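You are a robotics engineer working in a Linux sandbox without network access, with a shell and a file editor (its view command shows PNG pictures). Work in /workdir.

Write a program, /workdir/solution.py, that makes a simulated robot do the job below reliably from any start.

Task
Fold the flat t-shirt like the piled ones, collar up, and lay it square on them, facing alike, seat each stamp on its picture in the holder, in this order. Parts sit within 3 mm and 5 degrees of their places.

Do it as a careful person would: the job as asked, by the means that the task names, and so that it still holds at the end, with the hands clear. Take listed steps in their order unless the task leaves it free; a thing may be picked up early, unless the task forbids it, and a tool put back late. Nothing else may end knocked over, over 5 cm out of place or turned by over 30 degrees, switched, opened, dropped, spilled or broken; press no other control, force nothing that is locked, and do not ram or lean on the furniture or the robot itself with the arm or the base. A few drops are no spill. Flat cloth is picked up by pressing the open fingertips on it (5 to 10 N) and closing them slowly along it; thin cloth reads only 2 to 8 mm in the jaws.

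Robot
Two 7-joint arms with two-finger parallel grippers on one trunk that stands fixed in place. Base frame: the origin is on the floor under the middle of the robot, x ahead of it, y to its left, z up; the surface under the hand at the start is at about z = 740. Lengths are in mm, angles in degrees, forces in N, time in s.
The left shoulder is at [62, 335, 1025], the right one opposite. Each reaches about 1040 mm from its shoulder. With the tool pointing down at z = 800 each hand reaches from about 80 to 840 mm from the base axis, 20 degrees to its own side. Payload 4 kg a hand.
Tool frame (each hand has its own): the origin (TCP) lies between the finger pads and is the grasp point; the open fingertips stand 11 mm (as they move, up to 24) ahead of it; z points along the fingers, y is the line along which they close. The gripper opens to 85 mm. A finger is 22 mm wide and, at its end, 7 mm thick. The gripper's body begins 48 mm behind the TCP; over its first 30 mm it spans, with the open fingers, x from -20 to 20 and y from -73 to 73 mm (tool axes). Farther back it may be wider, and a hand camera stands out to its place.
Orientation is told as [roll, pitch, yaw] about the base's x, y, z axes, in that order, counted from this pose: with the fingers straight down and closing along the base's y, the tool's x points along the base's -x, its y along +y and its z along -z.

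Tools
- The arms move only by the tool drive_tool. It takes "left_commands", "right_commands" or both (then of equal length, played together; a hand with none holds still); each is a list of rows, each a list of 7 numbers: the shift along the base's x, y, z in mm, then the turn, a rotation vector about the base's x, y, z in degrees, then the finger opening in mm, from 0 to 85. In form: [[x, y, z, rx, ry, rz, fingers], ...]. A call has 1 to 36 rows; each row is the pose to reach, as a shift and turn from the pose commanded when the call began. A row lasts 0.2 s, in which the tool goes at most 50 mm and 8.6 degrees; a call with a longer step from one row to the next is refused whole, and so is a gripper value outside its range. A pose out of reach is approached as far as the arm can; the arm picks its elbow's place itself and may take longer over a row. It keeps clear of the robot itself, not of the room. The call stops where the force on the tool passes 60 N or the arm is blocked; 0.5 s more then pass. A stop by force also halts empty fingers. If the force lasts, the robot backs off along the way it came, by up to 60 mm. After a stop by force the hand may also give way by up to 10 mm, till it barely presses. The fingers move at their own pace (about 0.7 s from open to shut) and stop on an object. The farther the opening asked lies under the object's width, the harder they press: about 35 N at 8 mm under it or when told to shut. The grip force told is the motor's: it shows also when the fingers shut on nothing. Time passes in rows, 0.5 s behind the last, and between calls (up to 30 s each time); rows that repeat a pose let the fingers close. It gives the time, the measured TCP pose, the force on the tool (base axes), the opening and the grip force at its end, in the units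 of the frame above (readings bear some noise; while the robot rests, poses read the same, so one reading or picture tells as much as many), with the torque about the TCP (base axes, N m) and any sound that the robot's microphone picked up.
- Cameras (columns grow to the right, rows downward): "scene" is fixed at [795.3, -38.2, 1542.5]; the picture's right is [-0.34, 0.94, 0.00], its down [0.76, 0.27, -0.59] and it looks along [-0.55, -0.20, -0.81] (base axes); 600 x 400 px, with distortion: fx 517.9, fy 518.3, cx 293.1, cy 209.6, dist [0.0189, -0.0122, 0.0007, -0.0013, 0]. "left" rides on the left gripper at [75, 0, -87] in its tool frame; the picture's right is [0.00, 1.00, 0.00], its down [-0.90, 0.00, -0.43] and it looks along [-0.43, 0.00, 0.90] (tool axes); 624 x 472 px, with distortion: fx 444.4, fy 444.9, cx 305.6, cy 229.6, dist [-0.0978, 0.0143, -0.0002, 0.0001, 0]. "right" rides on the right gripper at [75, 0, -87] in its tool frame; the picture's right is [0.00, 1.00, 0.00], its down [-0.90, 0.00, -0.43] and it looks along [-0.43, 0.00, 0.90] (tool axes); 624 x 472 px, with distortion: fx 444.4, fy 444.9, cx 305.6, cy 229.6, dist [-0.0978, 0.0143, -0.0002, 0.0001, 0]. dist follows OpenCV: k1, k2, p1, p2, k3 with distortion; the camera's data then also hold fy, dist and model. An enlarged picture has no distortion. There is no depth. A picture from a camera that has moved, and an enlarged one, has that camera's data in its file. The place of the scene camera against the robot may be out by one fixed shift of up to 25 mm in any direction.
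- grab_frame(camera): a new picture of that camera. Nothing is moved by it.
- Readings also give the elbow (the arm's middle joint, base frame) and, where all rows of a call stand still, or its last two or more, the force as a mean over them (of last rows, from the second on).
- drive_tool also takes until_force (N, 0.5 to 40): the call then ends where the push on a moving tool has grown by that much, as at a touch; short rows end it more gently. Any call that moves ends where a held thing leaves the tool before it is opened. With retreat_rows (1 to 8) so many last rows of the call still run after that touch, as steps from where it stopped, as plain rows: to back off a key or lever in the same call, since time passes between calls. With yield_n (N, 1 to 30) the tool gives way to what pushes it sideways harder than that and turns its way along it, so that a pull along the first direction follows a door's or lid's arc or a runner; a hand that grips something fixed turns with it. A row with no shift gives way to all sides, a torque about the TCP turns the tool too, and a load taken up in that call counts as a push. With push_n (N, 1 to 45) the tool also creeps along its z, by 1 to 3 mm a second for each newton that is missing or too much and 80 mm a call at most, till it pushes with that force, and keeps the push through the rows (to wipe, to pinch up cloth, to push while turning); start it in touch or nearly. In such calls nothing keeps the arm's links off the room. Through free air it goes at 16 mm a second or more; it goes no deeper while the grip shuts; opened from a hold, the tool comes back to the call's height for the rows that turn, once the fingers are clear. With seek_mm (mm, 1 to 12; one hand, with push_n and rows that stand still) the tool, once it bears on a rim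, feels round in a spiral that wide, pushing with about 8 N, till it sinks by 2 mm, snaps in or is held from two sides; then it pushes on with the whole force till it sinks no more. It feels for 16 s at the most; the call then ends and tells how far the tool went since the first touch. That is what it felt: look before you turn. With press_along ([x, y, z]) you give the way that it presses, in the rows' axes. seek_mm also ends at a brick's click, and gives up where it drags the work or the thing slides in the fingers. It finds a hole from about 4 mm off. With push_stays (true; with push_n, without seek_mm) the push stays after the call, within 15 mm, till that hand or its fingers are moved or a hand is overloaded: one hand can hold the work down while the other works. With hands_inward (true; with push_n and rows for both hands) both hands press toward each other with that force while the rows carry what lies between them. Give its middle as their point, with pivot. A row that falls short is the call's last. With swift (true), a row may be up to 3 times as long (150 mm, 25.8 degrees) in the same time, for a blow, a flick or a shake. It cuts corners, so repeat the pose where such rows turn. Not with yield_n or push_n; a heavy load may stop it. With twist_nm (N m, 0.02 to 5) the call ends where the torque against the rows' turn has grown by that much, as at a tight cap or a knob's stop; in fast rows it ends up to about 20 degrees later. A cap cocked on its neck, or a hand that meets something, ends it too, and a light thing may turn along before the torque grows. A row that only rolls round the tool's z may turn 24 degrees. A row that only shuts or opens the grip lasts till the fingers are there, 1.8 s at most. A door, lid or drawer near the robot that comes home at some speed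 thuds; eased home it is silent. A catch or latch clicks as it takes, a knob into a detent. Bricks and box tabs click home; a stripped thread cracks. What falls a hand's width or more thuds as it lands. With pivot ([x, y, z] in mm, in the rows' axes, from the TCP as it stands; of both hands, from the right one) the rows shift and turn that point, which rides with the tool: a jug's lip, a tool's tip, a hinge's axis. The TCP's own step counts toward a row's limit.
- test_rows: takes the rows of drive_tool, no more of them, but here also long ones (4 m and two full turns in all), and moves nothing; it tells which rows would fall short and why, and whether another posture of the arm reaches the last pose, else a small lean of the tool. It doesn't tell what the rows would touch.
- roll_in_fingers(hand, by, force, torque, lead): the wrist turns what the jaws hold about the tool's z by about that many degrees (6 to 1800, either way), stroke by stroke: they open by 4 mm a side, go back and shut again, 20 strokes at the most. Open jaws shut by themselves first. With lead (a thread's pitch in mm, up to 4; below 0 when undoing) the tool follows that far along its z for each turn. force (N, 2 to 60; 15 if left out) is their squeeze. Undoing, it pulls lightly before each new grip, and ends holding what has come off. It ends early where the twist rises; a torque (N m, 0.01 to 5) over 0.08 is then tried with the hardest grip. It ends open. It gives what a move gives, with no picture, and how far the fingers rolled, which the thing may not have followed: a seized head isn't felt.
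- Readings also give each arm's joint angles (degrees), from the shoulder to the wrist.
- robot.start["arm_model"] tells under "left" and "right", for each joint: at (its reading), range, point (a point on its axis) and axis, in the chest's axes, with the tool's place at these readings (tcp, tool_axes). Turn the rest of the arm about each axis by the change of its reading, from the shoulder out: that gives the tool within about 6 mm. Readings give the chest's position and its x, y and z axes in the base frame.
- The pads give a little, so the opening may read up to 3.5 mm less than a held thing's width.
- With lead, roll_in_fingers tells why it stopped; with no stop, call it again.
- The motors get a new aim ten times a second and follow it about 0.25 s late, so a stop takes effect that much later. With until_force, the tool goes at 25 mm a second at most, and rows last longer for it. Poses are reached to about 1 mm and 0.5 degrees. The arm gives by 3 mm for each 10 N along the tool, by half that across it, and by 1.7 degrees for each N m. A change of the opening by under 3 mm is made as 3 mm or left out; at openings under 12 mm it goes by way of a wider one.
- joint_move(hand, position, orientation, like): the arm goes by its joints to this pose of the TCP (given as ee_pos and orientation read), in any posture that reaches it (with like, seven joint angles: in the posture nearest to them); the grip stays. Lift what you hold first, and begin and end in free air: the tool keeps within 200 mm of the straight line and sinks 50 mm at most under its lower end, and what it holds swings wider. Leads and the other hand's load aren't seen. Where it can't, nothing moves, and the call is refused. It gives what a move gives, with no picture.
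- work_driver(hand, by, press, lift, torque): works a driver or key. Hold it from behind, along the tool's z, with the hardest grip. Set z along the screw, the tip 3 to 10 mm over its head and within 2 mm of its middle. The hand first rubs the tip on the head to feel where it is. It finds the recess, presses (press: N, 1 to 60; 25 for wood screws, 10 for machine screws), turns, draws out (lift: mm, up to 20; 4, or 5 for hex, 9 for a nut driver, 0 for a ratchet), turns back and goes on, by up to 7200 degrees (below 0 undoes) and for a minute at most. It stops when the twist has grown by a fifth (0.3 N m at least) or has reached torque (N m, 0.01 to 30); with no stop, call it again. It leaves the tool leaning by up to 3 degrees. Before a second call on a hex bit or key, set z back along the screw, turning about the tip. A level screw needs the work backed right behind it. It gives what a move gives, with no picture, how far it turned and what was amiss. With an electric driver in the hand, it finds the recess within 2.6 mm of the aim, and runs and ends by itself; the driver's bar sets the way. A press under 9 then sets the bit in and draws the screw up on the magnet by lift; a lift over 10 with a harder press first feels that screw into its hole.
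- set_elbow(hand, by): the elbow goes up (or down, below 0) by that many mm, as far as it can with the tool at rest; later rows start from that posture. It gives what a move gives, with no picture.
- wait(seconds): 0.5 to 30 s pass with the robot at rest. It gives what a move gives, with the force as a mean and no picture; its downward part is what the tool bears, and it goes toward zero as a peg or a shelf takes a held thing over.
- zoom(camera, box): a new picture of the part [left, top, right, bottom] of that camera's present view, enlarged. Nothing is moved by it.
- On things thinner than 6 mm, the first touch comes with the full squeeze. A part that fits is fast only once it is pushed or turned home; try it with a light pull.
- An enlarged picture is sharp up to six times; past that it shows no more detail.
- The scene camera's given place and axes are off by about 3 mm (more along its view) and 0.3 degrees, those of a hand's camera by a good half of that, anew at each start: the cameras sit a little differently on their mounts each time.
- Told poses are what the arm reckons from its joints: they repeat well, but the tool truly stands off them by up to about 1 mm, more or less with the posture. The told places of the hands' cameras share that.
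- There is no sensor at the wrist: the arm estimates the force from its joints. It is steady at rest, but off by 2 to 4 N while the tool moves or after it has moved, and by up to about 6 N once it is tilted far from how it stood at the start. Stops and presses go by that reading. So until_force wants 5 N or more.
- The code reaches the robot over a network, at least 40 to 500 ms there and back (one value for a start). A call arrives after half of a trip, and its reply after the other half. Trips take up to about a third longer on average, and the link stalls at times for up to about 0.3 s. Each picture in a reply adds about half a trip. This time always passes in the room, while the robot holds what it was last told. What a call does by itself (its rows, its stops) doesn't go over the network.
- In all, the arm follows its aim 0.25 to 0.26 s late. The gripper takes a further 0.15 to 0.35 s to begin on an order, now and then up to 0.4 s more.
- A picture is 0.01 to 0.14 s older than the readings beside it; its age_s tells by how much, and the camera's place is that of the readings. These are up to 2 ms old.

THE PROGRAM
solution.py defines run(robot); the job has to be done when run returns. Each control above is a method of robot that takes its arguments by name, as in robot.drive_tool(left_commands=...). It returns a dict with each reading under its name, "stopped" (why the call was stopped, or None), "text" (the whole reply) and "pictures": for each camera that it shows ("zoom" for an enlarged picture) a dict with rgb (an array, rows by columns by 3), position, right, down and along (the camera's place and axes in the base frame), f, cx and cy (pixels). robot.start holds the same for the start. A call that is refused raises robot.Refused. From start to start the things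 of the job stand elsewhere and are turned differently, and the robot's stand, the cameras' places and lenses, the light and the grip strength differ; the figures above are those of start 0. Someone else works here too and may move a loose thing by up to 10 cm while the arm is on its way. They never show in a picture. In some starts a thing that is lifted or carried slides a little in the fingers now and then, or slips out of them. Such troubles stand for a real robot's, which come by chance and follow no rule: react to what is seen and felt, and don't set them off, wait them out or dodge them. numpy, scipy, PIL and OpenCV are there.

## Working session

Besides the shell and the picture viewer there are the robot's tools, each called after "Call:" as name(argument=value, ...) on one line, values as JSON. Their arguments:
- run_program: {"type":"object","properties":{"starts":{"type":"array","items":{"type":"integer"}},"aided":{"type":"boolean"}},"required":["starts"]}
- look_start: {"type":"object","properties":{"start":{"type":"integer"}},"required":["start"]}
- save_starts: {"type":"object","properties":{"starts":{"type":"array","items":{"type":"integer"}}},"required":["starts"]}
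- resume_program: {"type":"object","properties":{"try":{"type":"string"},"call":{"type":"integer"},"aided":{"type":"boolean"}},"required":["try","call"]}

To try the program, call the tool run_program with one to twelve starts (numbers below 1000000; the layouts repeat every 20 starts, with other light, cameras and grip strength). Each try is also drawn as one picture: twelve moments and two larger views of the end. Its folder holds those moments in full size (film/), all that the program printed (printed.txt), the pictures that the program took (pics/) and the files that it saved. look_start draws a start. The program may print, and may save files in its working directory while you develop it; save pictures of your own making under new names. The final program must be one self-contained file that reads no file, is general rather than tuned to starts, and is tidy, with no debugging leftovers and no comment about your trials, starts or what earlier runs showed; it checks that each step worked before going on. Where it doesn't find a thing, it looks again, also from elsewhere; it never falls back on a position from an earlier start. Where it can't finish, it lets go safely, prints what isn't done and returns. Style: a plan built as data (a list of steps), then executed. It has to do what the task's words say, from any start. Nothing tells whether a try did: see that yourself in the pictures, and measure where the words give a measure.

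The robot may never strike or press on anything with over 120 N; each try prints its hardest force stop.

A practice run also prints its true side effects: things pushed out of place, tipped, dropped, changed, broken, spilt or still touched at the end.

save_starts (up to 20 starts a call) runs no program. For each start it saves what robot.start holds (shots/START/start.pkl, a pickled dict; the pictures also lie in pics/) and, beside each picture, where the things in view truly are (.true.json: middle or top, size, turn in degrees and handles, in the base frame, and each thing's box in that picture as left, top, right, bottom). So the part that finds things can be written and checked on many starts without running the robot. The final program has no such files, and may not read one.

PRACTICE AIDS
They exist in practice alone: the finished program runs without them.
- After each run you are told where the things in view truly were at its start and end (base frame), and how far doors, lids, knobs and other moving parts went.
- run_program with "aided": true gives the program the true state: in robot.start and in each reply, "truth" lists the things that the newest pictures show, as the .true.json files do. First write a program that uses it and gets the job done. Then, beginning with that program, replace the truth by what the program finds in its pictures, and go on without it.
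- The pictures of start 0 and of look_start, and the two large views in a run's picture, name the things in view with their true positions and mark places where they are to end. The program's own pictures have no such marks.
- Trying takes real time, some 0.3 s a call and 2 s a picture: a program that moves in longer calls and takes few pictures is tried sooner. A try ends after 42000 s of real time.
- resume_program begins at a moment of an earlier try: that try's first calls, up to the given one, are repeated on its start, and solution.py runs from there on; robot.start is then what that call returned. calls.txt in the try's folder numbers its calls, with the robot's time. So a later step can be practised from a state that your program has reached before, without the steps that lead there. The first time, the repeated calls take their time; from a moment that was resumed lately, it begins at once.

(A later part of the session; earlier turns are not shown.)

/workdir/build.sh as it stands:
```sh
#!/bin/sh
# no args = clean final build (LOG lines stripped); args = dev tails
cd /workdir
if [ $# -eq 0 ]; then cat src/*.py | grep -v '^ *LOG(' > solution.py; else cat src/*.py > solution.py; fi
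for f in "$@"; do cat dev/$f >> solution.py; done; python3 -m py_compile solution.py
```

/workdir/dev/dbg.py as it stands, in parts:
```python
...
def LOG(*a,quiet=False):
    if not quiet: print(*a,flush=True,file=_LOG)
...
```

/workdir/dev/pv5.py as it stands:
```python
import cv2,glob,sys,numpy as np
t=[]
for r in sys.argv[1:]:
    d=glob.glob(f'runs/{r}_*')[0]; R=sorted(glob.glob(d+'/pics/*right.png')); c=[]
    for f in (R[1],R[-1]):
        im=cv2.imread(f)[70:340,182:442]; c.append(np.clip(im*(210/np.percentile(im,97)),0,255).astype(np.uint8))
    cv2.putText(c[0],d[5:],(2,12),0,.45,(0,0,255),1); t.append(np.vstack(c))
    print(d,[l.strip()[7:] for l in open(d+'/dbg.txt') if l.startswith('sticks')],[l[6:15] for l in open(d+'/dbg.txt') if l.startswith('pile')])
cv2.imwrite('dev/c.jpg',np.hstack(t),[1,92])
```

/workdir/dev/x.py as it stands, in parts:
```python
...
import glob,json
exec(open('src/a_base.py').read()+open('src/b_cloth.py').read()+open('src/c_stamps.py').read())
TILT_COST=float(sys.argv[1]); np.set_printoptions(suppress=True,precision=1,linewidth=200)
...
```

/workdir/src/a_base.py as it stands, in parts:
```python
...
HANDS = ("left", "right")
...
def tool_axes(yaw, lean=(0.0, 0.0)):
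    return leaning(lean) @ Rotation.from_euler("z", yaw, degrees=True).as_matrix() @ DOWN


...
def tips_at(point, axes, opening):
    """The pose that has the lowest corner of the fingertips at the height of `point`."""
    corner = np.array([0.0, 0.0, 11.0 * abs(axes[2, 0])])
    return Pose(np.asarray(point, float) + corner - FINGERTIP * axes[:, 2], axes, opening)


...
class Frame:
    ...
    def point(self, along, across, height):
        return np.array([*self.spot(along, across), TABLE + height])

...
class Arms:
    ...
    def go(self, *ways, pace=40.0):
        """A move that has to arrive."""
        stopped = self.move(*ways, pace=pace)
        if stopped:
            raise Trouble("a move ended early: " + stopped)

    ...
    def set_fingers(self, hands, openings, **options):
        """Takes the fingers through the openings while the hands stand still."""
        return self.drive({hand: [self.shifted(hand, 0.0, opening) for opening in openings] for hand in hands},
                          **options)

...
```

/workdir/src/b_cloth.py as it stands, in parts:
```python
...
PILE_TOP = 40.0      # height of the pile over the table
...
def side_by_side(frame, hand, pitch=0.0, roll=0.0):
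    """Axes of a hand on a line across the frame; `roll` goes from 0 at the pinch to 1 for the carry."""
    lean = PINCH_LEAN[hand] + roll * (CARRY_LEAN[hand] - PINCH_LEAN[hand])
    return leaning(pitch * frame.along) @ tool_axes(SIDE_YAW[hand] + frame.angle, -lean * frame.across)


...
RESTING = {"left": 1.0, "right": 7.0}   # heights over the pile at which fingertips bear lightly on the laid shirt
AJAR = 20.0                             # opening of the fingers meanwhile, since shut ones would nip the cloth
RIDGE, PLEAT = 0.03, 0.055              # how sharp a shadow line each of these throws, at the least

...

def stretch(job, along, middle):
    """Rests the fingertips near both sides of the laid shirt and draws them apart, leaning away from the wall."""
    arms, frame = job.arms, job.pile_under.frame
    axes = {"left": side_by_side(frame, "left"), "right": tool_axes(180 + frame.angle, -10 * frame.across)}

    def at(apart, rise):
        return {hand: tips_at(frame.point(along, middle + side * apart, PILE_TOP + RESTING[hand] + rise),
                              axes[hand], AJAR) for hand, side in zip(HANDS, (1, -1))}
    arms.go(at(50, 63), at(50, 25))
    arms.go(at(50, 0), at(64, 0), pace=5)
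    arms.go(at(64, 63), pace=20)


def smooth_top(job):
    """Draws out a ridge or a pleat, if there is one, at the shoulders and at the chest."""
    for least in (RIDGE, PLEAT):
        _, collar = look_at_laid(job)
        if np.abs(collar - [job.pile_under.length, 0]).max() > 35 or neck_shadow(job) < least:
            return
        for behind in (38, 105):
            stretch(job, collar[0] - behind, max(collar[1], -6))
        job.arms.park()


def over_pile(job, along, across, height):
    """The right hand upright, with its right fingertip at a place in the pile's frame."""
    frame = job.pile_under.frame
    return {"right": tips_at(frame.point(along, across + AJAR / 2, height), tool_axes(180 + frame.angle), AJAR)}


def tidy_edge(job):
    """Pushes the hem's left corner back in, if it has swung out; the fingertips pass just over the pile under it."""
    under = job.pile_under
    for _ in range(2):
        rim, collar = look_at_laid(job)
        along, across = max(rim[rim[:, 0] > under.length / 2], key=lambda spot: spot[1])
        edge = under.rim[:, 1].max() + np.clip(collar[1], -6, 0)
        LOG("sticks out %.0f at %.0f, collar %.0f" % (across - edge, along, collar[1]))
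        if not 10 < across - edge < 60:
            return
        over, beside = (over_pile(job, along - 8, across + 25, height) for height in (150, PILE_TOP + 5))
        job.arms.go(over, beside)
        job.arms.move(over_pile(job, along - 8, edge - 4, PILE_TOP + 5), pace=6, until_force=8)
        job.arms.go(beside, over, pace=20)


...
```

```bash
cd /workdir && python3 - <<'E'
p='src/b_cloth.py'; s=open(p).read()
s=s.replace('''AJAR = 20.0                             # opening of the fingers meanwhile, since shut ones would nip the cloth
''','')
old=s[s.index('def stretch('):s.index('def smooth_top(')]
new='''def stretch(job, along, middle):
    """Rests the shut fingertips near both sides of the laid shirt and draws them apart.

    The hands lean away from the wall, and they open before they leave, in case they have nipped the cloth.
    """
    arms, frame = job.arms, job.pile_under.frame
    axes = {"left": side_by_side(frame, "left"), "right": tool_axes(180 + frame.angle, -10 * frame.across)}

    def at(apart, rise, opening=0.0):
        return {hand: tips_at(frame.point(along, middle + side * apart, PILE_TOP + RESTING[hand] + rise),
                              axes[hand], opening) for hand, side in zip(HANDS, (1, -1))}
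    arms.go(at(50, 63), at(50, 25))
    arms.go(at(50, 0), at(64, 0), at(64, 15), pace=5)
    arms.set_fingers(HANDS, [24])
    arms.go(at(64, 63, 24), pace=20)


'''
s=s.replace(old,new)
s=s.replace("max(collar[1], -6))","max(collar[1], -10))")
old=s[s.index('def over_pile('):s.index('def tidy_edge(')]
new='''def over_pile(job, along, across, height):
    """The right hand upright and shut, with its fingertips at a place in the pile's frame."""
    frame = job.pile_under.frame
    return {"right": tips_at(frame.point(along, across, height), tool_axes(180 + frame.angle), 0.0)}


'''
s=s.replace(old,new)
open(p,'w').write(s)
E
./build.sh dbg.py t16.py; for r in 080 082 083; do cat runs/${r}_*/dbg.txt | cut -c1-200; done
```

```text
  #find_clo t146 w854 r 452 -328 1056 F -1 -1 1 op 85.2 E 123 -279 1438 j7 5 
pile: 234 x 193 mm at 363, -356, turned 4.6 degrees
sticks pleat 0.117
  #stretch t152 w862 l 436 -293 812 F -2 -0 -1 op 0.0 E 266 72 1286 j7 -126 | r 446 -392 812 F -0 2 -0 op 0.0 E 265 -229 1378 j7 28 
  #stretch t154 w896 l 435 -280 792 F -1 -6 9 op 0.0 E 276 79 1284 j7 -122 | r 449 -403 788 F 0 5 5 op 0.0 E 287 -239 1368 j7 31 
  #stretch t156 w912 l 435 -273 843 F -3 1 1 op 0.0 E 254 89 1310 j7 -126 | r 448 -407 849 F 1 1 0 op 0.0 E 240 -238 1394 j7 28 
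  #stretch t158 w917 l 369 -299 811 F -1 0 1 op 0.0 E 233 69 1306 j7 -130 | r 379 -399 811 F -1 -0 1 op 0.0 E 229 -241 1400 j7 28 
  #stretch t160 w949 l 367 -290 794 F -2 -5 8 op 0.0 E 243 72 1303 j7 -127 | r 381 -409 790 F -1 6 8 op 0.0 E 254 -254 1391 j7 33 
  #stretch t162 w969 l 368 -281 843 F -2 -4 -2 op 0.0 E 219 87 1329 j7 -131 | r 382 -414 848 F 0 4 0 op 0.0 E 198 -256 1416 j7 27 
  #rise t163 w982 l 368 -281 920 F -1 -3 0 op 0.0 E 193 106 1356 j7 -136 | r 381 -414 920 F 0 4 1 op 0.0 E 135 -277 1436 j7 19 
  #park t168 w999 l 480 200 1057 F -3 -0 -0 op 85.2 E 177 277 1426 j7 -83 | r 451 -261 1035 F -0 1 -1 op 84.8 E 142 -271 1433 j7 69 
  #find_clo t170 w1001 r 451 -329 1056 F 1 1 0 op 84.8 E 122 -277 1438 j7 5 
pile: 221 x 221 mm at 371, -352, turned 7.6 degrees
sticks pleat 0.081
  #stretch t176 w1012 l 439 -295 811 F -2 1 1 op 0.0 E 261 67 1285 j7 -124 | r 448 -394 812 F 0 1 0 op 0.0 E 267 -230 1378 j7 27 
  #stretch t179 w1036 l 437 -281 788 F -1 -2 4 op 0.0 E 271 72 1281 j7 -121 | r 451 -407 790 F -0 4 7 op 0.0 E 287 -241 1368 j7 32 
  #stretch t180 w1050 l 437 -281 848 F -2 0 1 op 0.0 E 254 85 1307 j7 -126 | r 450 -409 848 F 0 1 2 op 0.0 E 244 -241 1393 j7 28 
  #stretch t182 w1056 l 372 -302 811 F -1 -0 1 op 0.0 E 225 62 1304 j7 -129 | r 382 -402 811 F 1 2 1 op 0.0 E 232 -244 1399 j7 30 
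  #stretch t184 w1090 l 371 -291 792 F 0 -3 7 op 0.0 E 238 67 1301 j7 -125 | r 384 -412 791 F 1 5 11 op 0.0 E 255 -257 1391 j7 34 
  #stretch t186 w1111 l 370 -285 845 F -2 -0 -1 op 0.0 E 213 81 1328 j7 -130 | r 383 -418 846 F -0 1 1 op 0.0 E 203 -253 1413 j7 27 
  #rise t188 w1115 l 369 -284 918 F -1 0 -0 op 0.0 E 189 101 1353 j7 -135 | r 383 -418 921 F -1 2 1 op 0.0 E 138 -274 1435 j7 19 
  #park t191 w1117 l 480 200 1057 F -1 0 2 op 85.2 E 176 274 1425 j7 -82 | r 450 -259 1036 F 1 -0 0 op 85.2 E 144 -273 1433 j7 68 
  #find_clo t194 w1119 r 454 -328 1053 F 1 1 1 op 85.2 E 118 -283 1439 j7 4 
pile: 223 x 226 mm at 373, -354, turned 5.4 degrees
sticks out 18 at 185, collar 1
  #tidy_edg t198 w1122 r 409 -213 785 F 1 1 -0 op 0.0 E 235 -183 1378 j7 18 
  #tidy_edg t200 w1134 r 415 -260 786 F -1 2 1 op 0.0 E 249 -212 1382 j7 25 
  #tidy_edg t203 w1146 r 410 -213 890 F -2 0 -0 op 0.0 E 162 -218 1417 j7 6 
  #find_clo t206 w1148 r 453 -328 1053 F -0 1 1 op 84.8 E 118 -281 1439 j7 4 
pile: 224 x 226 mm at 373, -355, turned 4.8 degrees
sticks out 18 at 198, collar 0
  #tidy_edg t209 w1151 r 422 -213 785 F 1 1 0 op 0.0 E 240 -179 1374 j7 19 
  #tidy_edg t212 w1159 r 428 -259 785 F 0 1 2 op 0.0 E 257 -206 1376 j7 25 
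  #tidy_edg t215 w1169 r 422 -212 890 F 1 0 1 op 0.0 E 170 -211 1413 j7 7 
  #find_clo t218 w1171 r 454 -329 1055 F 0 1 0 op 85.2 E 119 -279 1438 j7 5 
pile: 223 x 226 mm at 374, -355, turned 5.3 degrees
sticks pleat 0.056
  #run t164 w98 l 368 -280 843 F -3 2 2 op 20.0 E 218 86 1329 j7 -131 | r 382 -416 848 F -0 1 0 op 20.0 E 199 -256 1415 j7 26 
  #find_clo t134 w1346 r 452 -325 1054 F -1 2 0 op 85.2 E 121 -284 1439 j7 6 
pile: 227 x 178 mm at 373, -340, turned -8.3 degrees
sticks pleat 0.251
  #stretch t138 w1358 l 454 -301 811 F 1 3 0 op 20.0 E 299 71 1254 j7 -113 | r 442 -400 812 F -1 2 1 op 20.4 E 273 -226 1373 j7 17 
  #stretch t140 w1422 l 457 -288 792 F -0 1 5 op 20.0 E 308 78 1252 j7 -110 | r 442 -410 790 F 0 8 9 op 20.8 E 292 -237 1364 j7 20 
  #stretch t141 w1449 l 456 -284 843 F -1 4 2 op 20.0 E 291 87 1279 j7 -113 | r 439 -416 847 F -2 2 0 op 20.4 E 250 -236 1388 j7 18 
  #stretch t142 w1461 l 388 -292 811 F 1 5 -1 op 20.0 E 269 79 1290 j7 -114 | r 375 -392 811 F 0 2 0 op 20.4 E 232 -228 1395 j7 15 
  #stretch t145 w1513 l 388 -283 793 F 0 -2 5 op 20.0 E 283 86 1285 j7 -110 | r 376 -400 791 F 2 9 12 op 20.8 E 255 -244 1388 j7 20 
  #stretch t146 w1535 l 388 -276 844 F -1 -2 -0 op 20.0 E 260 97 1312 j7 -115 | r 372 -409 846 F 1 6 -1 op 20.8 E 201 -241 1411 j7 15 
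  #rise t147 w1555 l 389 -276 920 F 0 -1 1 op 20.0 E 237 113 1339 j7 -120 | r 373 -408 920 F 2 6 -0 op 20.8 E 138 -268 1434 j7 6 
  #park t150 w1580 l 482 202 1056 F -2 4 0 op 85.2 E 178 281 1426 j7 -83 | r 450 -262 1036 F -0 3 -1 op 85.2 E 141 -271 1433 j7 69 
  #find_clo t153 w1581 r 453 -325 1054 F 0 2 1 op 85.2 E 120 -280 1438 j7 6 
pile: 218 x 272 mm at 381, -304, turned -1.2 degrees
  #find_clo t154 w1583 r 455 -308 1053 F -0 2 -0 op 85.2 E 118 -282 1439 j7 6 
pile: 220 x 273 mm at 381, -303, turned 0.3 degrees
sticks out 90 at 114, collar 80
  #find_clo t155 w1584 r 455 -307 1052 F -0 2 0 op 85.2 E 118 -282 1439 j7 6 
pile: 220 x 273 mm at 381, -304, turned 0.1 degrees
```

Call:
resume_program(try="083_start342", call=53, aided=true)

```text
start 342: the program ran to its end; ended at 160 s after 21 calls; force stops 0; side effects: none; picture: runs/087_start342/film.png
truly, at the start (base frame, mm): stamped yellow t-shirt middle [481.0, 70.0, 742.0], its own corners (two of the hem, then the upper outer ends) [[250.0, 237.0, 742.0], [250.0, -96.0, 742.0], [596.0, -182.0, 743.0], [596.0, 322.0, 743.0]], the middle of its top edge [684.0, 70.0, 742.0], 100% lying open; wooden coffee stamp middle [276.0, -163.0, 749.0], turned -91.0 degrees; wooden cup stamp middle [361.0, -183.0, 749.0], turned -90.0 degrees; wooden steam stamp middle [466.0, -166.0, 749.0], turned -100.0 degrees; folded yellow t-shirt middle [359.0, -340.0, 771.0], turned -97.0 degrees; folded yellow t-shirt middle [369.0, -344.0, 750.0], turned -100.0 degrees; blue stamp holder middle [560.0, -350.0, 747.0], turned -90.0 degrees; brown ink cube middle [670.0, -400.0, 749.0], turned -90.0 degrees
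truly, at the end (base frame, mm): stamped yellow t-shirt middle [365.0, -338.0, 795.0], its own corners (two of the hem, then the upper outer ends) [[477.0, -324.0, 788.0], [459.0, -385.0, 790.0], [411.0, -295.0, 801.0], [413.0, -368.0, 788.0]], the middle of its top edge [470.0, -343.0, 783.0], 25% lying open; wooden coffee stamp middle [276.0, -163.0, 749.0], turned -91.0 degrees; wooden cup stamp middle [361.0, -183.0, 749.0], turned -90.0 degrees; wooden steam stamp middle [466.0, -166.0, 749.0], turned -100.0 degrees; folded yellow t-shirt middle [359.0, -340.0, 771.0], turned -97.0 degrees; folded yellow t-shirt middle [369.0, -344.0, 750.0], turned -100.0 degrees; blue stamp holder middle [560.0, -350.0, 747.0], turned -90.0 degrees; brown ink cube middle [670.0, -400.0, 749.0], turned -90.0 degrees
laid shirt: edges within 10 mm and size within 4 mm of the pile's, collar 11 mm off its middle
```

Call:
resume_program(try="084_start351", call=57, aided=true)

```text
start 351: the program ran to its end; ended at 176 s after 21 calls; force stops 0; side effects: none; picture: runs/088_start351/film.png
truly, at the start (base frame, mm): stamped yellow t-shirt middle [481.0, 20.0, 742.0], its own corners (two of the hem, then the upper outer ends) [[249.0, 187.0, 742.0], [250.0, -146.0, 742.0], [596.0, -232.0, 743.0], [596.0, 273.0, 743.0]], the middle of its top edge [684.0, 20.0, 742.0], 100% lying open; wooden coffee stamp middle [288.0, -182.0, 749.0], turned -112.0 degrees; wooden cup stamp middle [368.0, -222.0, 749.0], turned -92.0 degrees; wooden steam stamp middle [451.0, -185.0, 749.0], turned -74.0 degrees; blue stamp holder middle [560.0, -400.0, 747.0], turned -90.0 degrees; folded yellow t-shirt middle [355.0, -395.0, 771.0], turned -93.0 degrees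; folded yellow t-shirt middle [365.0, -395.0, 750.0], turned -96.0 degrees; brown ink cube middle [670.0, -450.0, 749.0], turned -90.0 degrees
truly, at the end (base frame, mm): stamped yellow t-shirt middle [356.0, -395.0, 794.0], its own corners (two of the hem, then the upper outer ends) [[452.0, -357.0, 788.0], [458.0, -482.0, 787.0], [410.0, -344.0, 797.0], [395.0, -411.0, 788.0]], the middle of its top edge [466.0, -378.0, 787.0], 28% lying open; wooden coffee stamp middle [288.0, -182.0, 749.0], turned -112.0 degrees; wooden cup stamp middle [368.0, -222.0, 749.0], turned -92.0 degrees; wooden steam stamp middle [451.0, -185.0, 749.0], turned -74.0 degrees; folded yellow t-shirt middle [355.0, -395.0, 771.0], turned -93.0 degrees; folded yellow t-shirt middle [365.0, -395.0, 750.0], turned -96.0 degrees; blue stamp holder middle [560.0, -400.0, 747.0], turned -90.0 degrees
laid shirt: edges within 10 mm and size within 18 mm of the pile's, collar 26 mm off its middle
not done: the shirt is not quite square on the pile
```

Call:
resume_program(try="085_start318", call=56, aided=true)

```text
start 318: the program ran to its end; ended at 180 s after 26 calls; force stops 0; side effects: none; picture: runs/089_start318/film.png
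truly, at the start (base frame, mm): stamped yellow t-shirt middle [493.0, 132.0, 742.0], its own corners (two of the hem, then the upper outer ends) [[257.0, 292.0, 742.0], [266.0, -41.0, 742.0], [615.0, -117.0, 743.0], [601.0, 388.0, 743.0]], the middle of its top edge [696.0, 138.0, 742.0], 100% lying open; wooden coffee stamp middle [252.0, -191.0, 749.0], turned -86.0 degrees; wooden cup stamp middle [333.0, -161.0, 749.0], turned -97.0 degrees; wooden steam stamp middle [419.0, -169.0, 749.0], turned -104.0 degrees; folded yellow t-shirt middle [353.0, -362.0, 771.0], turned -89.0 degrees; blue stamp holder middle [560.0, -350.0, 747.0], turned -90.0 degrees; folded yellow t-shirt middle [363.0, -358.0, 750.0], turned -92.0 degrees; brown ink cube middle [670.0, -400.0, 749.0], turned -90.0 degrees
truly, at the end (base frame, mm): stamped yellow t-shirt middle [355.0, -356.0, 795.0], its own corners (two of the hem, then the upper outer ends) [[463.0, -296.0, 793.0], [444.0, -407.0, 783.0], [396.0, -302.0, 797.0], [393.0, -376.0, 787.0]], the middle of its top edge [467.0, -346.0, 783.0], 25% lying open; wooden coffee stamp middle [252.0, -191.0, 749.0], turned -86.0 degrees; wooden cup stamp middle [333.0, -161.0, 749.0], turned -97.0 degrees; wooden steam stamp middle [419.0, -169.0, 749.0], turned -104.0 degrees; folded yellow t-shirt middle [353.0, -362.0, 771.0], turned -89.0 degrees; folded yellow t-shirt middle [363.0, -358.0, 750.0], turned -92.0 degrees; blue stamp holder middle [560.0, -350.0, 747.0], turned -90.0 degrees; brown ink cube middle [670.0, -400.0, 749.0], turned -90.0 degrees
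laid shirt: edges within 12 mm and size within 8 mm of the pile's, collar 15 mm off its middle
```

Call:
resume_program(try="086_start324", call=56, aided=true)

```text
start 324: the program ran to its end; ended at 191 s after 26 calls; force stops 0; side effects: none; picture: runs/090_start324/film.png
truly, at the start (base frame, mm): stamped yellow t-shirt middle [490.0, 140.0, 742.0], its own corners (two of the hem, then the upper outer ends) [[258.0, 306.0, 742.0], [259.0, -27.0, 742.0], [606.0, -112.0, 743.0], [604.0, 393.0, 743.0]], the middle of its top edge [693.0, 141.0, 742.0], 100% lying open; wooden coffee stamp middle [259.0, -128.0, 749.0], turned -92.0 degrees; wooden cup stamp middle [374.0, -185.0, 749.0], turned -91.0 degrees; wooden steam stamp middle [454.0, -160.0, 749.0], turned -83.0 degrees; blue stamp holder middle [560.0, -350.0, 747.0], turned -90.0 degrees; folded yellow t-shirt middle [359.0, -355.0, 771.0], turned -84.0 degrees; folded yellow t-shirt middle [371.0, -347.0, 750.0], turned -87.0 degrees; brown ink cube middle [670.0, -400.0, 749.0], turned -90.0 degrees
truly, at the end (base frame, mm): stamped yellow t-shirt middle [358.0, -356.0, 796.0], its own corners (two of the hem, then the upper outer ends) [[452.0, -279.0, 785.0], [459.0, -395.0, 783.0], [409.0, -305.0, 809.0], [407.0, -376.0, 786.0]], the middle of its top edge [463.0, -355.0, 783.0], 25% lying open; wooden coffee stamp middle [259.0, -128.0, 749.0], turned -92.0 degrees; wooden cup stamp middle [374.0, -185.0, 749.0], turned -91.0 degrees; wooden steam stamp middle [454.0, -160.0, 749.0], turned -83.0 degrees; folded yellow t-shirt middle [359.0, -355.0, 771.0], turned -84.0 degrees; folded yellow t-shirt middle [371.0, -347.0, 750.0], turned -87.0 degrees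; blue stamp holder middle [560.0, -350.0, 747.0], turned -90.0 degrees; brown ink cube middle [670.0, -400.0, 749.0], turned -90.0 degrees
laid shirt: edges within 16 mm and size within 18 mm of the pile's, collar 7 mm off its middle
```

Call:
resume_program(try="079_start352", call=55, aided=true)

```text
start 352: the program ran to its end; ended at 179 s after 21 calls; force stops 0; side effects: none; picture: runs/091_start352/film.png
truly, at the start (base frame, mm): stamped yellow t-shirt middle [512.0, 135.0, 742.0], its own corners (two of the hem, then the upper outer ends) [[293.0, 317.0, 742.0], [270.0, -15.0, 742.0], [609.0, -125.0, 743.0], [644.0, 378.0, 743.0]], the middle of its top edge [714.0, 120.0, 742.0], 100% lying open; wooden coffee stamp middle [266.0, -190.0, 749.0], turned -83.0 degrees; wooden cup stamp middle [365.0, -167.0, 749.0], turned -83.0 degrees; wooden steam stamp middle [444.0, -188.0, 749.0], turned -105.0 degrees; folded yellow t-shirt middle [363.0, -362.0, 771.0], turned -90.0 degrees; folded yellow t-shirt middle [373.0, -359.0, 750.0], turned -93.0 degrees; blue stamp holder middle [560.0, -350.0, 747.0], turned -90.0 degrees; brown ink cube middle [670.0, -400.0, 749.0], turned -90.0 degrees
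truly, at the end (base frame, mm): stamped yellow t-shirt middle [363.0, -359.0, 795.0], its own corners (two of the hem, then the upper outer ends) [[459.0, -286.0, 783.0], [462.0, -386.0, 786.0], [397.0, -309.0, 797.0], [397.0, -407.0, 790.0]], the middle of its top edge [473.0, -356.0, 783.0], 26% lying open; wooden coffee stamp middle [266.0, -190.0, 749.0], turned -83.0 degrees; wooden cup stamp middle [365.0, -167.0, 749.0], turned -83.0 degrees; wooden steam stamp middle [444.0, -188.0, 749.0], turned -105.0 degrees; folded yellow t-shirt middle [363.0, -362.0, 771.0], turned -90.0 degrees; folded yellow t-shirt middle [373.0, -359.0, 750.0], turned -93.0 degrees; blue stamp holder middle [560.0, -350.0, 747.0], turned -90.0 degrees
laid shirt: edges within 10 mm and size within 10 mm of the pile's, collar 4 mm off its middle
```

```bash
cd /workdir && python3 dev/pv5.py 087 088 089 090 091
```

```text
runs/087_start342 ['pleat 0.249', 'pleat 0.033', 'out -1 at 196, collar 10', 'pleat 0.031'] ['227 x 178', '228 x 184', '228 x 184', '228 x 184']
runs/088_start351 ['pleat 0.049', 'pleat 0.011', 'out 8 at 192, collar 27', 'pleat 0.012'] ['239 x 193', '233 x 205', '233 x 205', '233 x 205']
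runs/089_start318 ['pleat 0.194', 'pleat 0.013', 'out 13 at 193, collar 18', 'out 2 at 139, collar 13', 'pleat 0.033'] ['234 x 189', '233 x 201', '232 x 201', '234 x 191', '234 x 191']
runs/090_start324 ['pleat 0.114', 'pleat 0.025', 'out 14 at 169, collar -6', 'out 8 at 197, collar -6', 'pleat 0.024'] ['233 x 193', '228 x 209', '229 x 209', '231 x 203', '231 x 203']
runs/091_start352 ['pleat 0.139', 'pleat 0.012', 'out 10 at 191, collar 5', 'pleat 0.013'] ['237 x 184', '232 x 189', '232 x 190', '232 x 189']
```

View /workdir/dev/c.jpg

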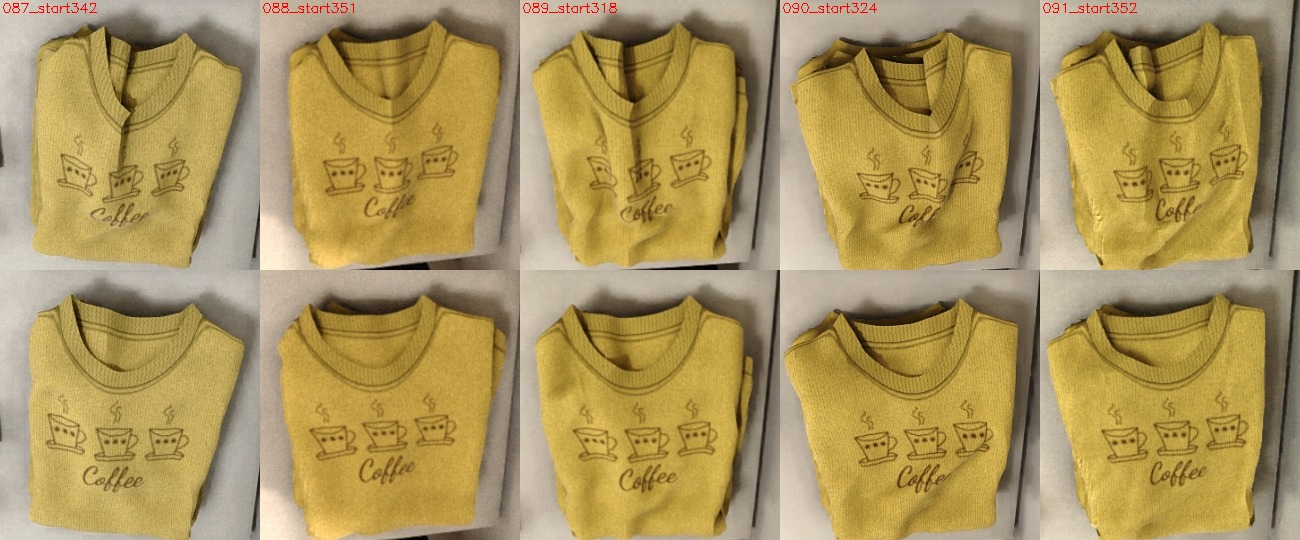

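```bash
cd /workdir && python3 - <<'E'
p='src/b_cloth.py'; s=open(p).read()
old=s[s.index('def stretch('):s.index('def smooth_top(')]
new='''def stretch(job, along, collar):
    """Rests the shut fingertips on both sides of the laid shirt's collar line and draws them apart and to the middle.

    The hands lean away from the wall, and they open before they leave, in case they have nipped the cloth.
    """
    arms, frame = job.arms, job.pile_under.frame
    axes = {"left": side_by_side(frame, "left"), "right": tool_axes(180 + frame.angle, -10 * frame.across)}
    first = max(collar, -6)
    last = first - np.clip(first / 2, -2, 8)

    def at(middle, apart, rise, opening=0.0):
        return {hand: tips_at(frame.point(along, middle + side * apart, PILE_TOP + RESTING[hand] + rise),
                              axes[hand], opening) for hand, side in zip(HANDS, (1, -1))}
    arms.go(at(first, 50, 63), at(first, 50, 25))
    arms.go(at(first, 50, 0), at(last, 64, 0), at(last, 64, 15), pace=5)
    arms.set_fingers(HANDS, [24])
    arms.go(at(last, 64, 63, 24), pace=20)


'''
s=s.replace(old,new)
s=s.replace("max(collar[1], -10))","collar[1])")
s=s.replace("""        for behind in (38, 105):
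""","""        LOG("sticks collar %.0f" % collar[1])
        for behind in (38, 105):
""")
open(p,'w').write(s)
E
./build.sh dbg.py t16.py; cat runs/088*/dbg.txt | cut -c1-170
```

```text
  #find_clo t144 w1 r 451 -341 1057 F -2 -1 1 op 84.8 E 123 -269 1436 j7 1 
pile: 239 x 193 mm at 367, -401, turned -3.2 degrees
sticks pleat 0.049
  #stretch t149 w8 l 452 -341 814 F -1 -2 2 op 0.0 E 291 50 1238 j7 -122 | r 445 -439 812 F -1 0 2 op 0.0 E 282 -251 1373 j7 25 
  #stretch t152 w51 l 453 -322 798 F -1 -2 0 op 0.0 E 295 56 1240 j7 -120 | r 446 -452 802 F -1 -0 -0 op 0.0 E 292 -262 1369 j7 27 
  #stretch t154 w63 l 453 -322 798 F -1 -2 0 op 23.9 E 295 56 1240 j7 -120 | r 445 -452 801 F -1 0 -0 op 23.9 E 292 -262 1369 j7 27 
  #stretch t155 w70 l 452 -325 850 F -1 -4 2 op 23.9 E 282 65 1264 j7 -123 | r 444 -453 851 F -1 -1 3 op 23.9 E 259 -261 1389 j7 26 
  #stretch t157 w78 l 387 -335 812 F -4 -4 2 op 0.0 E 256 52 1272 j7 -123 | r 379 -434 811 F -1 2 1 op 0.0 E 245 -257 1396 j7 25 
  #stretch t160 w117 l 385 -320 801 F -1 -3 3 op 0.0 E 262 59 1275 j7 -120 | r 378 -449 803 F -1 -0 0 op 0.0 E 255 -273 1393 j7 28 
  #stretch t162 w133 l 385 -320 801 F -1 -3 3 op 23.9 E 262 59 1275 j7 -120 | r 378 -449 803 F -1 -0 0 op 23.9 E 255 -272 1393 j7 28 
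  #stretch t163 w144 l 386 -320 849 F -3 -3 1 op 23.9 E 246 68 1296 j7 -124 | r 378 -447 850 F -0 0 1 op 23.9 E 212 -266 1412 j7 24 
  #rise t164 w145 l 386 -320 920 F -4 -2 3 op 23.9 E 228 82 1321 j7 -128 | r 378 -448 920 F -0 1 1 op 23.9 E 151 -281 1433 j7 16 
  #park t169 w149 l 480 199 1055 F 0 -4 0 op 85.1 E 178 281 1426 j7 -84 | r 450 -260 1036 F -2 -2 0 op 85.1 E 141 -278 1434 j7 68 
  #find_clo t172 w151 r 451 -342 1058 F -0 1 2 op 85.1 E 124 -274 1437 j7 0 
pile: 233 x 205 mm at 367, -401, turned -2.4 degrees
sticks pleat 0.011
  #find_clo t173 w153 r 451 -341 1057 F 0 0 2 op 85.1 E 124 -273 1437 j7 0 
pile: 233 x 205 mm at 368, -401, turned -2.4 degrees
sticks out 8 at 192, collar 27
  #find_clo t175 w154 r 451 -341 1056 F 0 0 2 op 85.1 E 122 -275 1437 j7 -0 
pile: 233 x 205 mm at 368, -401, turned -2.4 degrees
sticks pleat 0.012
```

Call:
resume_program(try="088_start351", call=57, aided=true)

```text
start 351: the program ran to its end; ended at 177 s after 21 calls; force stops 0; side effects: none; picture: runs/092_start351/film.png
truly, at the start (base frame, mm): stamped yellow t-shirt middle [481.0, 20.0, 742.0], its own corners (two of the hem, then the upper outer ends) [[249.0, 187.0, 742.0], [250.0, -146.0, 742.0], [596.0, -232.0, 743.0], [596.0, 273.0, 743.0]], the middle of its top edge [684.0, 20.0, 742.0], 100% lying open; wooden coffee stamp middle [288.0, -182.0, 749.0], turned -112.0 degrees; wooden cup stamp middle [368.0, -222.0, 749.0], turned -92.0 degrees; wooden steam stamp middle [451.0, -185.0, 749.0], turned -74.0 degrees; blue stamp holder middle [560.0, -400.0, 747.0], turned -90.0 degrees; folded yellow t-shirt middle [355.0, -395.0, 771.0], turned -93.0 degrees; folded yellow t-shirt middle [365.0, -395.0, 750.0], turned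 -96.0 degrees; brown ink cube middle [670.0, -450.0, 749.0], turned -90.0 degrees
truly, at the end (base frame, mm): stamped yellow t-shirt middle [355.0, -399.0, 794.0], its own corners (two of the hem, then the upper outer ends) [[453.0, -360.0, 787.0], [454.0, -490.0, 785.0], [411.0, -350.0, 798.0], [395.0, -413.0, 787.0]], the middle of its top edge [466.0, -390.0, 783.0], 28% lying open; wooden coffee stamp middle [288.0, -182.0, 749.0], turned -112.0 degrees; wooden cup stamp middle [368.0, -222.0, 749.0], turned -92.0 degrees; wooden steam stamp middle [451.0, -185.0, 749.0], turned -74.0 degrees; folded yellow t-shirt middle [355.0, -395.0, 771.0], turned -93.0 degrees; folded yellow t-shirt middle [365.0, -395.0, 750.0], turned -96.0 degrees; blue stamp holder middle [560.0, -400.0, 747.0], turned -90.0 degrees
laid shirt: edges within 16 mm and size within 18 mm of the pile's, collar 22 mm off its middle
```

Call:
resume_program(try="089_start318", call=56, aided=true)

```text
start 318: the program ran to its end; ended at 171 s after 21 calls; force stops 0; side effects: none; picture: runs/093_start318/film.png
truly, at the start (base frame, mm): stamped yellow t-shirt middle [493.0, 132.0, 742.0], its own corners (two of the hem, then the upper outer ends) [[257.0, 292.0, 742.0], [266.0, -41.0, 742.0], [615.0, -117.0, 743.0], [601.0, 388.0, 743.0]], the middle of its top edge [696.0, 138.0, 742.0], 100% lying open; wooden coffee stamp middle [252.0, -191.0, 749.0], turned -86.0 degrees; wooden cup stamp middle [333.0, -161.0, 749.0], turned -97.0 degrees; wooden steam stamp middle [419.0, -169.0, 749.0], turned -104.0 degrees; folded yellow t-shirt middle [353.0, -362.0, 771.0], turned -89.0 degrees; blue stamp holder middle [560.0, -350.0, 747.0], turned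 -90.0 degrees; folded yellow t-shirt middle [363.0, -358.0, 750.0], turned -92.0 degrees; brown ink cube middle [670.0, -400.0, 749.0], turned -90.0 degrees
truly, at the end (base frame, mm): stamped yellow t-shirt middle [355.0, -360.0, 795.0], its own corners (two of the hem, then the upper outer ends) [[461.0, -296.0, 791.0], [444.0, -411.0, 783.0], [395.0, -306.0, 797.0], [392.0, -378.0, 787.0]], the middle of its top edge [465.0, -352.0, 783.0], 25% lying open; wooden coffee stamp middle [252.0, -191.0, 749.0], turned -86.0 degrees; wooden cup stamp middle [333.0, -161.0, 749.0], turned -97.0 degrees; wooden steam stamp middle [419.0, -169.0, 749.0], turned -104.0 degrees; folded yellow t-shirt middle [353.0, -362.0, 771.0], turned -89.0 degrees; folded yellow t-shirt middle [363.0, -358.0, 750.0], turned -92.0 degrees; blue stamp holder middle [560.0, -350.0, 747.0], turned -90.0 degrees; brown ink cube middle [670.0, -400.0, 749.0], turned -90.0 degrees
laid shirt: edges within 10 mm and size within 12 mm of the pile's, collar 11 mm off its middle
```

Call:
resume_program(try="087_start342", call=53, aided=true)

```text
start 342: the program ran to its end; ended at 160 s after 21 calls; force stops 0; side effects: none; picture: runs/094_start342/film.png
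truly, at the start (base frame, mm): stamped yellow t-shirt middle [481.0, 70.0, 742.0], its own corners (two of the hem, then the upper outer ends) [[250.0, 237.0, 742.0], [250.0, -96.0, 742.0], [596.0, -182.0, 743.0], [596.0, 322.0, 743.0]], the middle of its top edge [684.0, 70.0, 742.0], 100% lying open; wooden coffee stamp middle [276.0, -163.0, 749.0], turned -91.0 degrees; wooden cup stamp middle [361.0, -183.0, 749.0], turned -90.0 degrees; wooden steam stamp middle [466.0, -166.0, 749.0], turned -100.0 degrees; folded yellow t-shirt middle [359.0, -340.0, 771.0], turned -97.0 degrees; folded yellow t-shirt middle [369.0, -344.0, 750.0], turned -100.0 degrees; blue stamp holder middle [560.0, -350.0, 747.0], turned -90.0 degrees; brown ink cube middle [670.0, -400.0, 749.0], turned -90.0 degrees
truly, at the end (base frame, mm): stamped yellow t-shirt middle [365.0, -339.0, 795.0], its own corners (two of the hem, then the upper outer ends) [[477.0, -325.0, 789.0], [459.0, -387.0, 791.0], [413.0, -294.0, 802.0], [413.0, -369.0, 788.0]], the middle of its top edge [470.0, -347.0, 783.0], 25% lying open; wooden coffee stamp middle [276.0, -163.0, 749.0], turned -91.0 degrees; wooden cup stamp middle [361.0, -183.0, 749.0], turned -90.0 degrees; wooden steam stamp middle [466.0, -166.0, 749.0], turned -100.0 degrees; folded yellow t-shirt middle [359.0, -340.0, 771.0], turned -97.0 degrees; folded yellow t-shirt middle [369.0, -344.0, 750.0], turned -100.0 degrees; blue stamp holder middle [560.0, -350.0, 747.0], turned -90.0 degrees; brown ink cube middle [670.0, -400.0, 749.0], turned -90.0 degrees
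laid shirt: edges within 10 mm and size within 4 mm of the pile's, collar 10 mm off its middle
```

Call:
resume_program(try="090_start324", call=56, aided=true)

```text
start 324: the program ran to its end; ended at 201 s after 29 calls; force stops 0; side effects: none; picture: runs/095_start324/film.png
truly, at the start (base frame, mm): stamped yellow t-shirt middle [490.0, 140.0, 742.0], its own corners (two of the hem, then the upper outer ends) [[258.0, 306.0, 742.0], [259.0, -27.0, 742.0], [606.0, -112.0, 743.0], [604.0, 393.0, 743.0]], the middle of its top edge [693.0, 141.0, 742.0], 100% lying open; wooden coffee stamp middle [259.0, -128.0, 749.0], turned -92.0 degrees; wooden cup stamp middle [374.0, -185.0, 749.0], turned -91.0 degrees; wooden steam stamp middle [454.0, -160.0, 749.0], turned -83.0 degrees; blue stamp holder middle [560.0, -350.0, 747.0], turned -90.0 degrees; folded yellow t-shirt middle [359.0, -355.0, 771.0], turned -84.0 degrees; folded yellow t-shirt middle [371.0, -347.0, 750.0], turned -87.0 degrees; brown ink cube middle [670.0, -400.0, 749.0], turned -90.0 degrees
truly, at the end (base frame, mm): stamped yellow t-shirt middle [358.0, -354.0, 796.0], its own corners (two of the hem, then the upper outer ends) [[455.0, -289.0, 788.0], [459.0, -395.0, 783.0], [408.0, -306.0, 812.0], [407.0, -377.0, 786.0]], the middle of its top edge [463.0, -354.0, 784.0], 25% lying open; wooden coffee stamp middle [259.0, -128.0, 749.0], turned -92.0 degrees; wooden cup stamp middle [374.0, -185.0, 749.0], turned -91.0 degrees; wooden steam stamp middle [454.0, -160.0, 749.0], turned -83.0 degrees; folded yellow t-shirt middle [359.0, -355.0, 771.0], turned -84.0 degrees; folded yellow t-shirt middle [371.0, -347.0, 750.0], turned -87.0 degrees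; blue stamp holder middle [560.0, -350.0, 747.0], turned -90.0 degrees; brown ink cube middle [670.0, -400.0, 749.0], turned -90.0 degrees
laid shirt: edges within 15 mm and size within 14 mm of the pile's, collar 6 mm off its middle
```

```bash
cd /workdir && python3 dev/pv5.py 092 093 094 095
```

```text
runs/092_start351 ['pleat 0.049', 'collar 16', 'pleat 0.012', 'out 2 at 175, collar 15', 'pleat 0.009'] ['239 x 193', '235 x 205', '235 x 205', '236 x 205']
runs/093_start318 ['pleat 0.194', 'collar 14', 'pleat 0.016', 'out 8 at 197, collar 8', 'pleat 0.021'] ['234 x 189', '232 x 199', '233 x 198', '232 x 199']
runs/094_start342 ['pleat 0.249', 'collar 2', 'pleat 0.032', 'out -3 at 179, collar 5', 'pleat 0.030'] ['227 x 178', '229 x 184', '229 x 184', '229 x 185']
runs/095_start324 ['pleat 0.114', 'collar 3', 'pleat 0.008', 'out 16 at 167, collar -5', 'out 10 at 198, collar -6', 'pleat 0.025'] ['233 x 193', '229 x 210', '229 x 210', '231 x 204', '232 x 195']
```

View /workdir/dev/c.jpg

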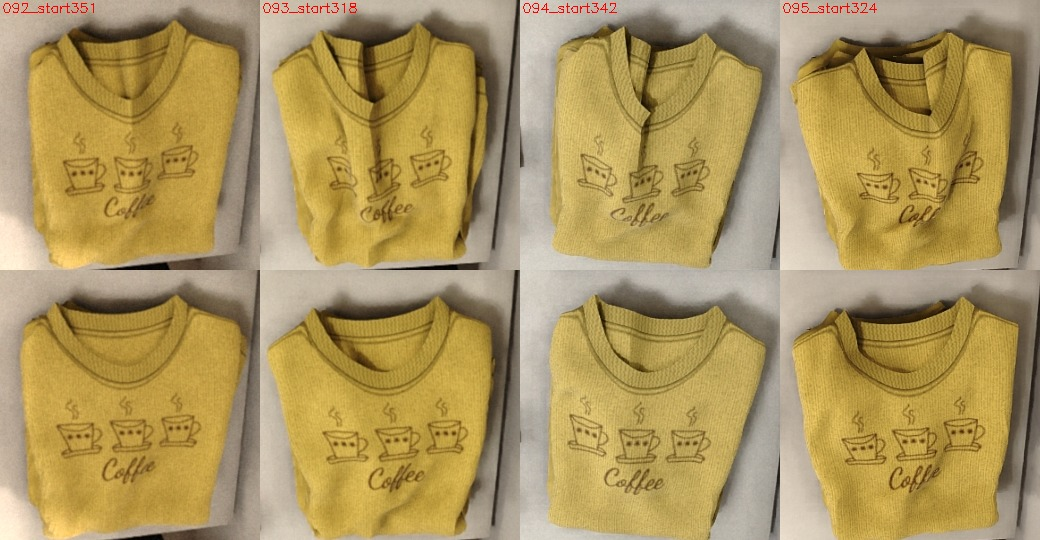

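```bash
cd /workdir && sed -i '/LOG("sticks collar/d' src/b_cloth.py && ./build.sh && awk 'length>120' solution.py | wc -l; grep -c LOG solution.py; python3 -m pyflakes solution.py 2>&1 | head; cp solution.py dev/clean_096.txt; rm -rf dev/src_096; cp -r src dev/src_096; wc -l solution.py; cat dev/ev3.py | head -60
```

```text
0
0
python3.13: No module named pyflakes
1285 solution.py
"""usage: ev3.py run... : strip edges and laid edges relative to the collar; dev/m.jpg = finals, dev/s.jpg = strips (last run)"""
import sys,glob,re,json,os; sys.path.insert(0,'dev')
from cam import load
exec(open('src/a_base.py').read()+open('src/b_cloth.py').read())
def pile(p,h):
    b=[b for b in cloth_blobs(p,h) if not b.cut and b.area>25000 and np.ptp(b.rim,axis=0).max()<340]
    return Outline(b[0]) if b else None
def rect(p,F,us,vs,h):
    u,v=np.meshgrid(us,vs,indexing='ij'); P=np.concatenate([F.spot(u,v),np.full(u.shape+(1,),TABLE+h)],-1)
    im=np.stack([sample(p,p['rgb'][...,c].astype(np.float32),P) for c in range(3)],-1)
    return np.clip(im*200/np.percentile(im,95),0,255).astype(np.uint8).copy()
def save(name,tiles,n):
    while len(tiles)%n: tiles.append(np.zeros_like(tiles[0]))
    cv2.imwrite(name,np.vstack([np.hstack(tiles[i:i+n]) for i in range(0,len(tiles),n)])[...,::-1],[1,90])
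np.set_printoptions(precision=1,suppress=True,linewidth=200)
for r in sys.argv[1:]:
  rows=[];tiles=[];strips=[]
  for d in sorted(glob.glob(f'runs/{r}_*'),key=lambda d:int(d.split('start')[1])):
    S=[]
    for f in sorted(glob.glob(d+'/pics/*_left.png')):
        p=load(f)
        if abs(p['position'][2]-1310)>15: continue
        b=[b for b in cloth_blobs(p,5.) if not b.cut and b.area>45000 and np.ptp(b.rim[:,0])>300]
        if b: S.append((Outline(b[0]),p))
    try: b=[s for s,_ in S if 215<s.width(30,200)<300][-1]; c,pc=[s for s in S if s[0].width(30,200)<215][0]
    except IndexError: print(d,'no strip'); continue
    e=lambda s,side,u: side*(np.median(s.edge(side,np.arange(u-15,u+15)))-s.collar)
    im=rect(pc,c.frame,np.arange(470,-20,-1.),np.arange(120,-120,-1.),5); cv2.putText(im,d[14:],(2,14),0,.45,(0,0,255),1); strips.append(im)
    lastleft=max(f for f in glob.glob(d+'/pics/*_left.png') if abs(load(f)['position'][2]-1310)<15)
    ps=[p for p in map(load,sorted(f for f in glob.glob(d+'/pics/*_right.png') if f>lastleft)) if abs(p['position'][2]-1170)<15]
    B=next(b for b in (pile(p,PILE_RIM) for p in ps) if b); T=pile(ps[-1],LAID_RIM); F=B.frame; L=B.length
    if T is None: print(d,'no laid'); continue
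    rim=F.local(T.frame.spot(*T.rim.T)); col=F.local(T.frame.spot(T.length,T.collar))[1]
    top=rim[rim[:,0]>130]; low=rim[(rim[:,0]>20)&(rim[:,0]<50)]
    row=[e(b,1,220),e(c,1,220),e(c,-1,220),c.width(200,240),top[:,1].max()-col-e(c,1,370),col-top[:,1].min()-e(c,-1,370),np.ptp(rim[:,1]),T.width(20,40),np.ptp(rim[:,0]),rim[:,1].max(),rim[:,1].min(),rim[:,0].min(),rim[:,0].max()-L,T.collar,T.frame.angle-F.angle]
    rows.append(row)
    v=''
    if os.path.exists(d+'/dbg.txt'): v=open(d+'/dbg.txt').readline().split()[-1]
    print(d[14:].ljust(4),v,'looks',len(ps),'L1 %2.0f | L %3.0f R %3.0f W %3.0f | flare %3.0f %3.0f | max %3.0f min %3.0f len %3.0f | v %3.0f %4.0f u %2.0f %2.0f | col %3.0f ang %4.1f'%tuple(row))
    im=rect(ps[-1],F,np.arange(270,-40,-.9),np.arange(140,-140,-.9),54); px=lambda u,v:(int((140-v)/.9),int((270-u)/.9))
    cv2.rectangle(im,px(L/2+114.5,94.5),px(L/2-114.5,-94.5),(255,0,0),1); cv2.putText(im,d[14:]+' '+v,(2,14),0,.45,(0,0,255),1); tiles.append(im)
  R=np.array(rows); print(r,'mean',R.mean(0)); print(r,'sd  ',R.std(0))
save('dev/m.jpg',tiles,4); save('dev/s.jpg',strips,6)
```

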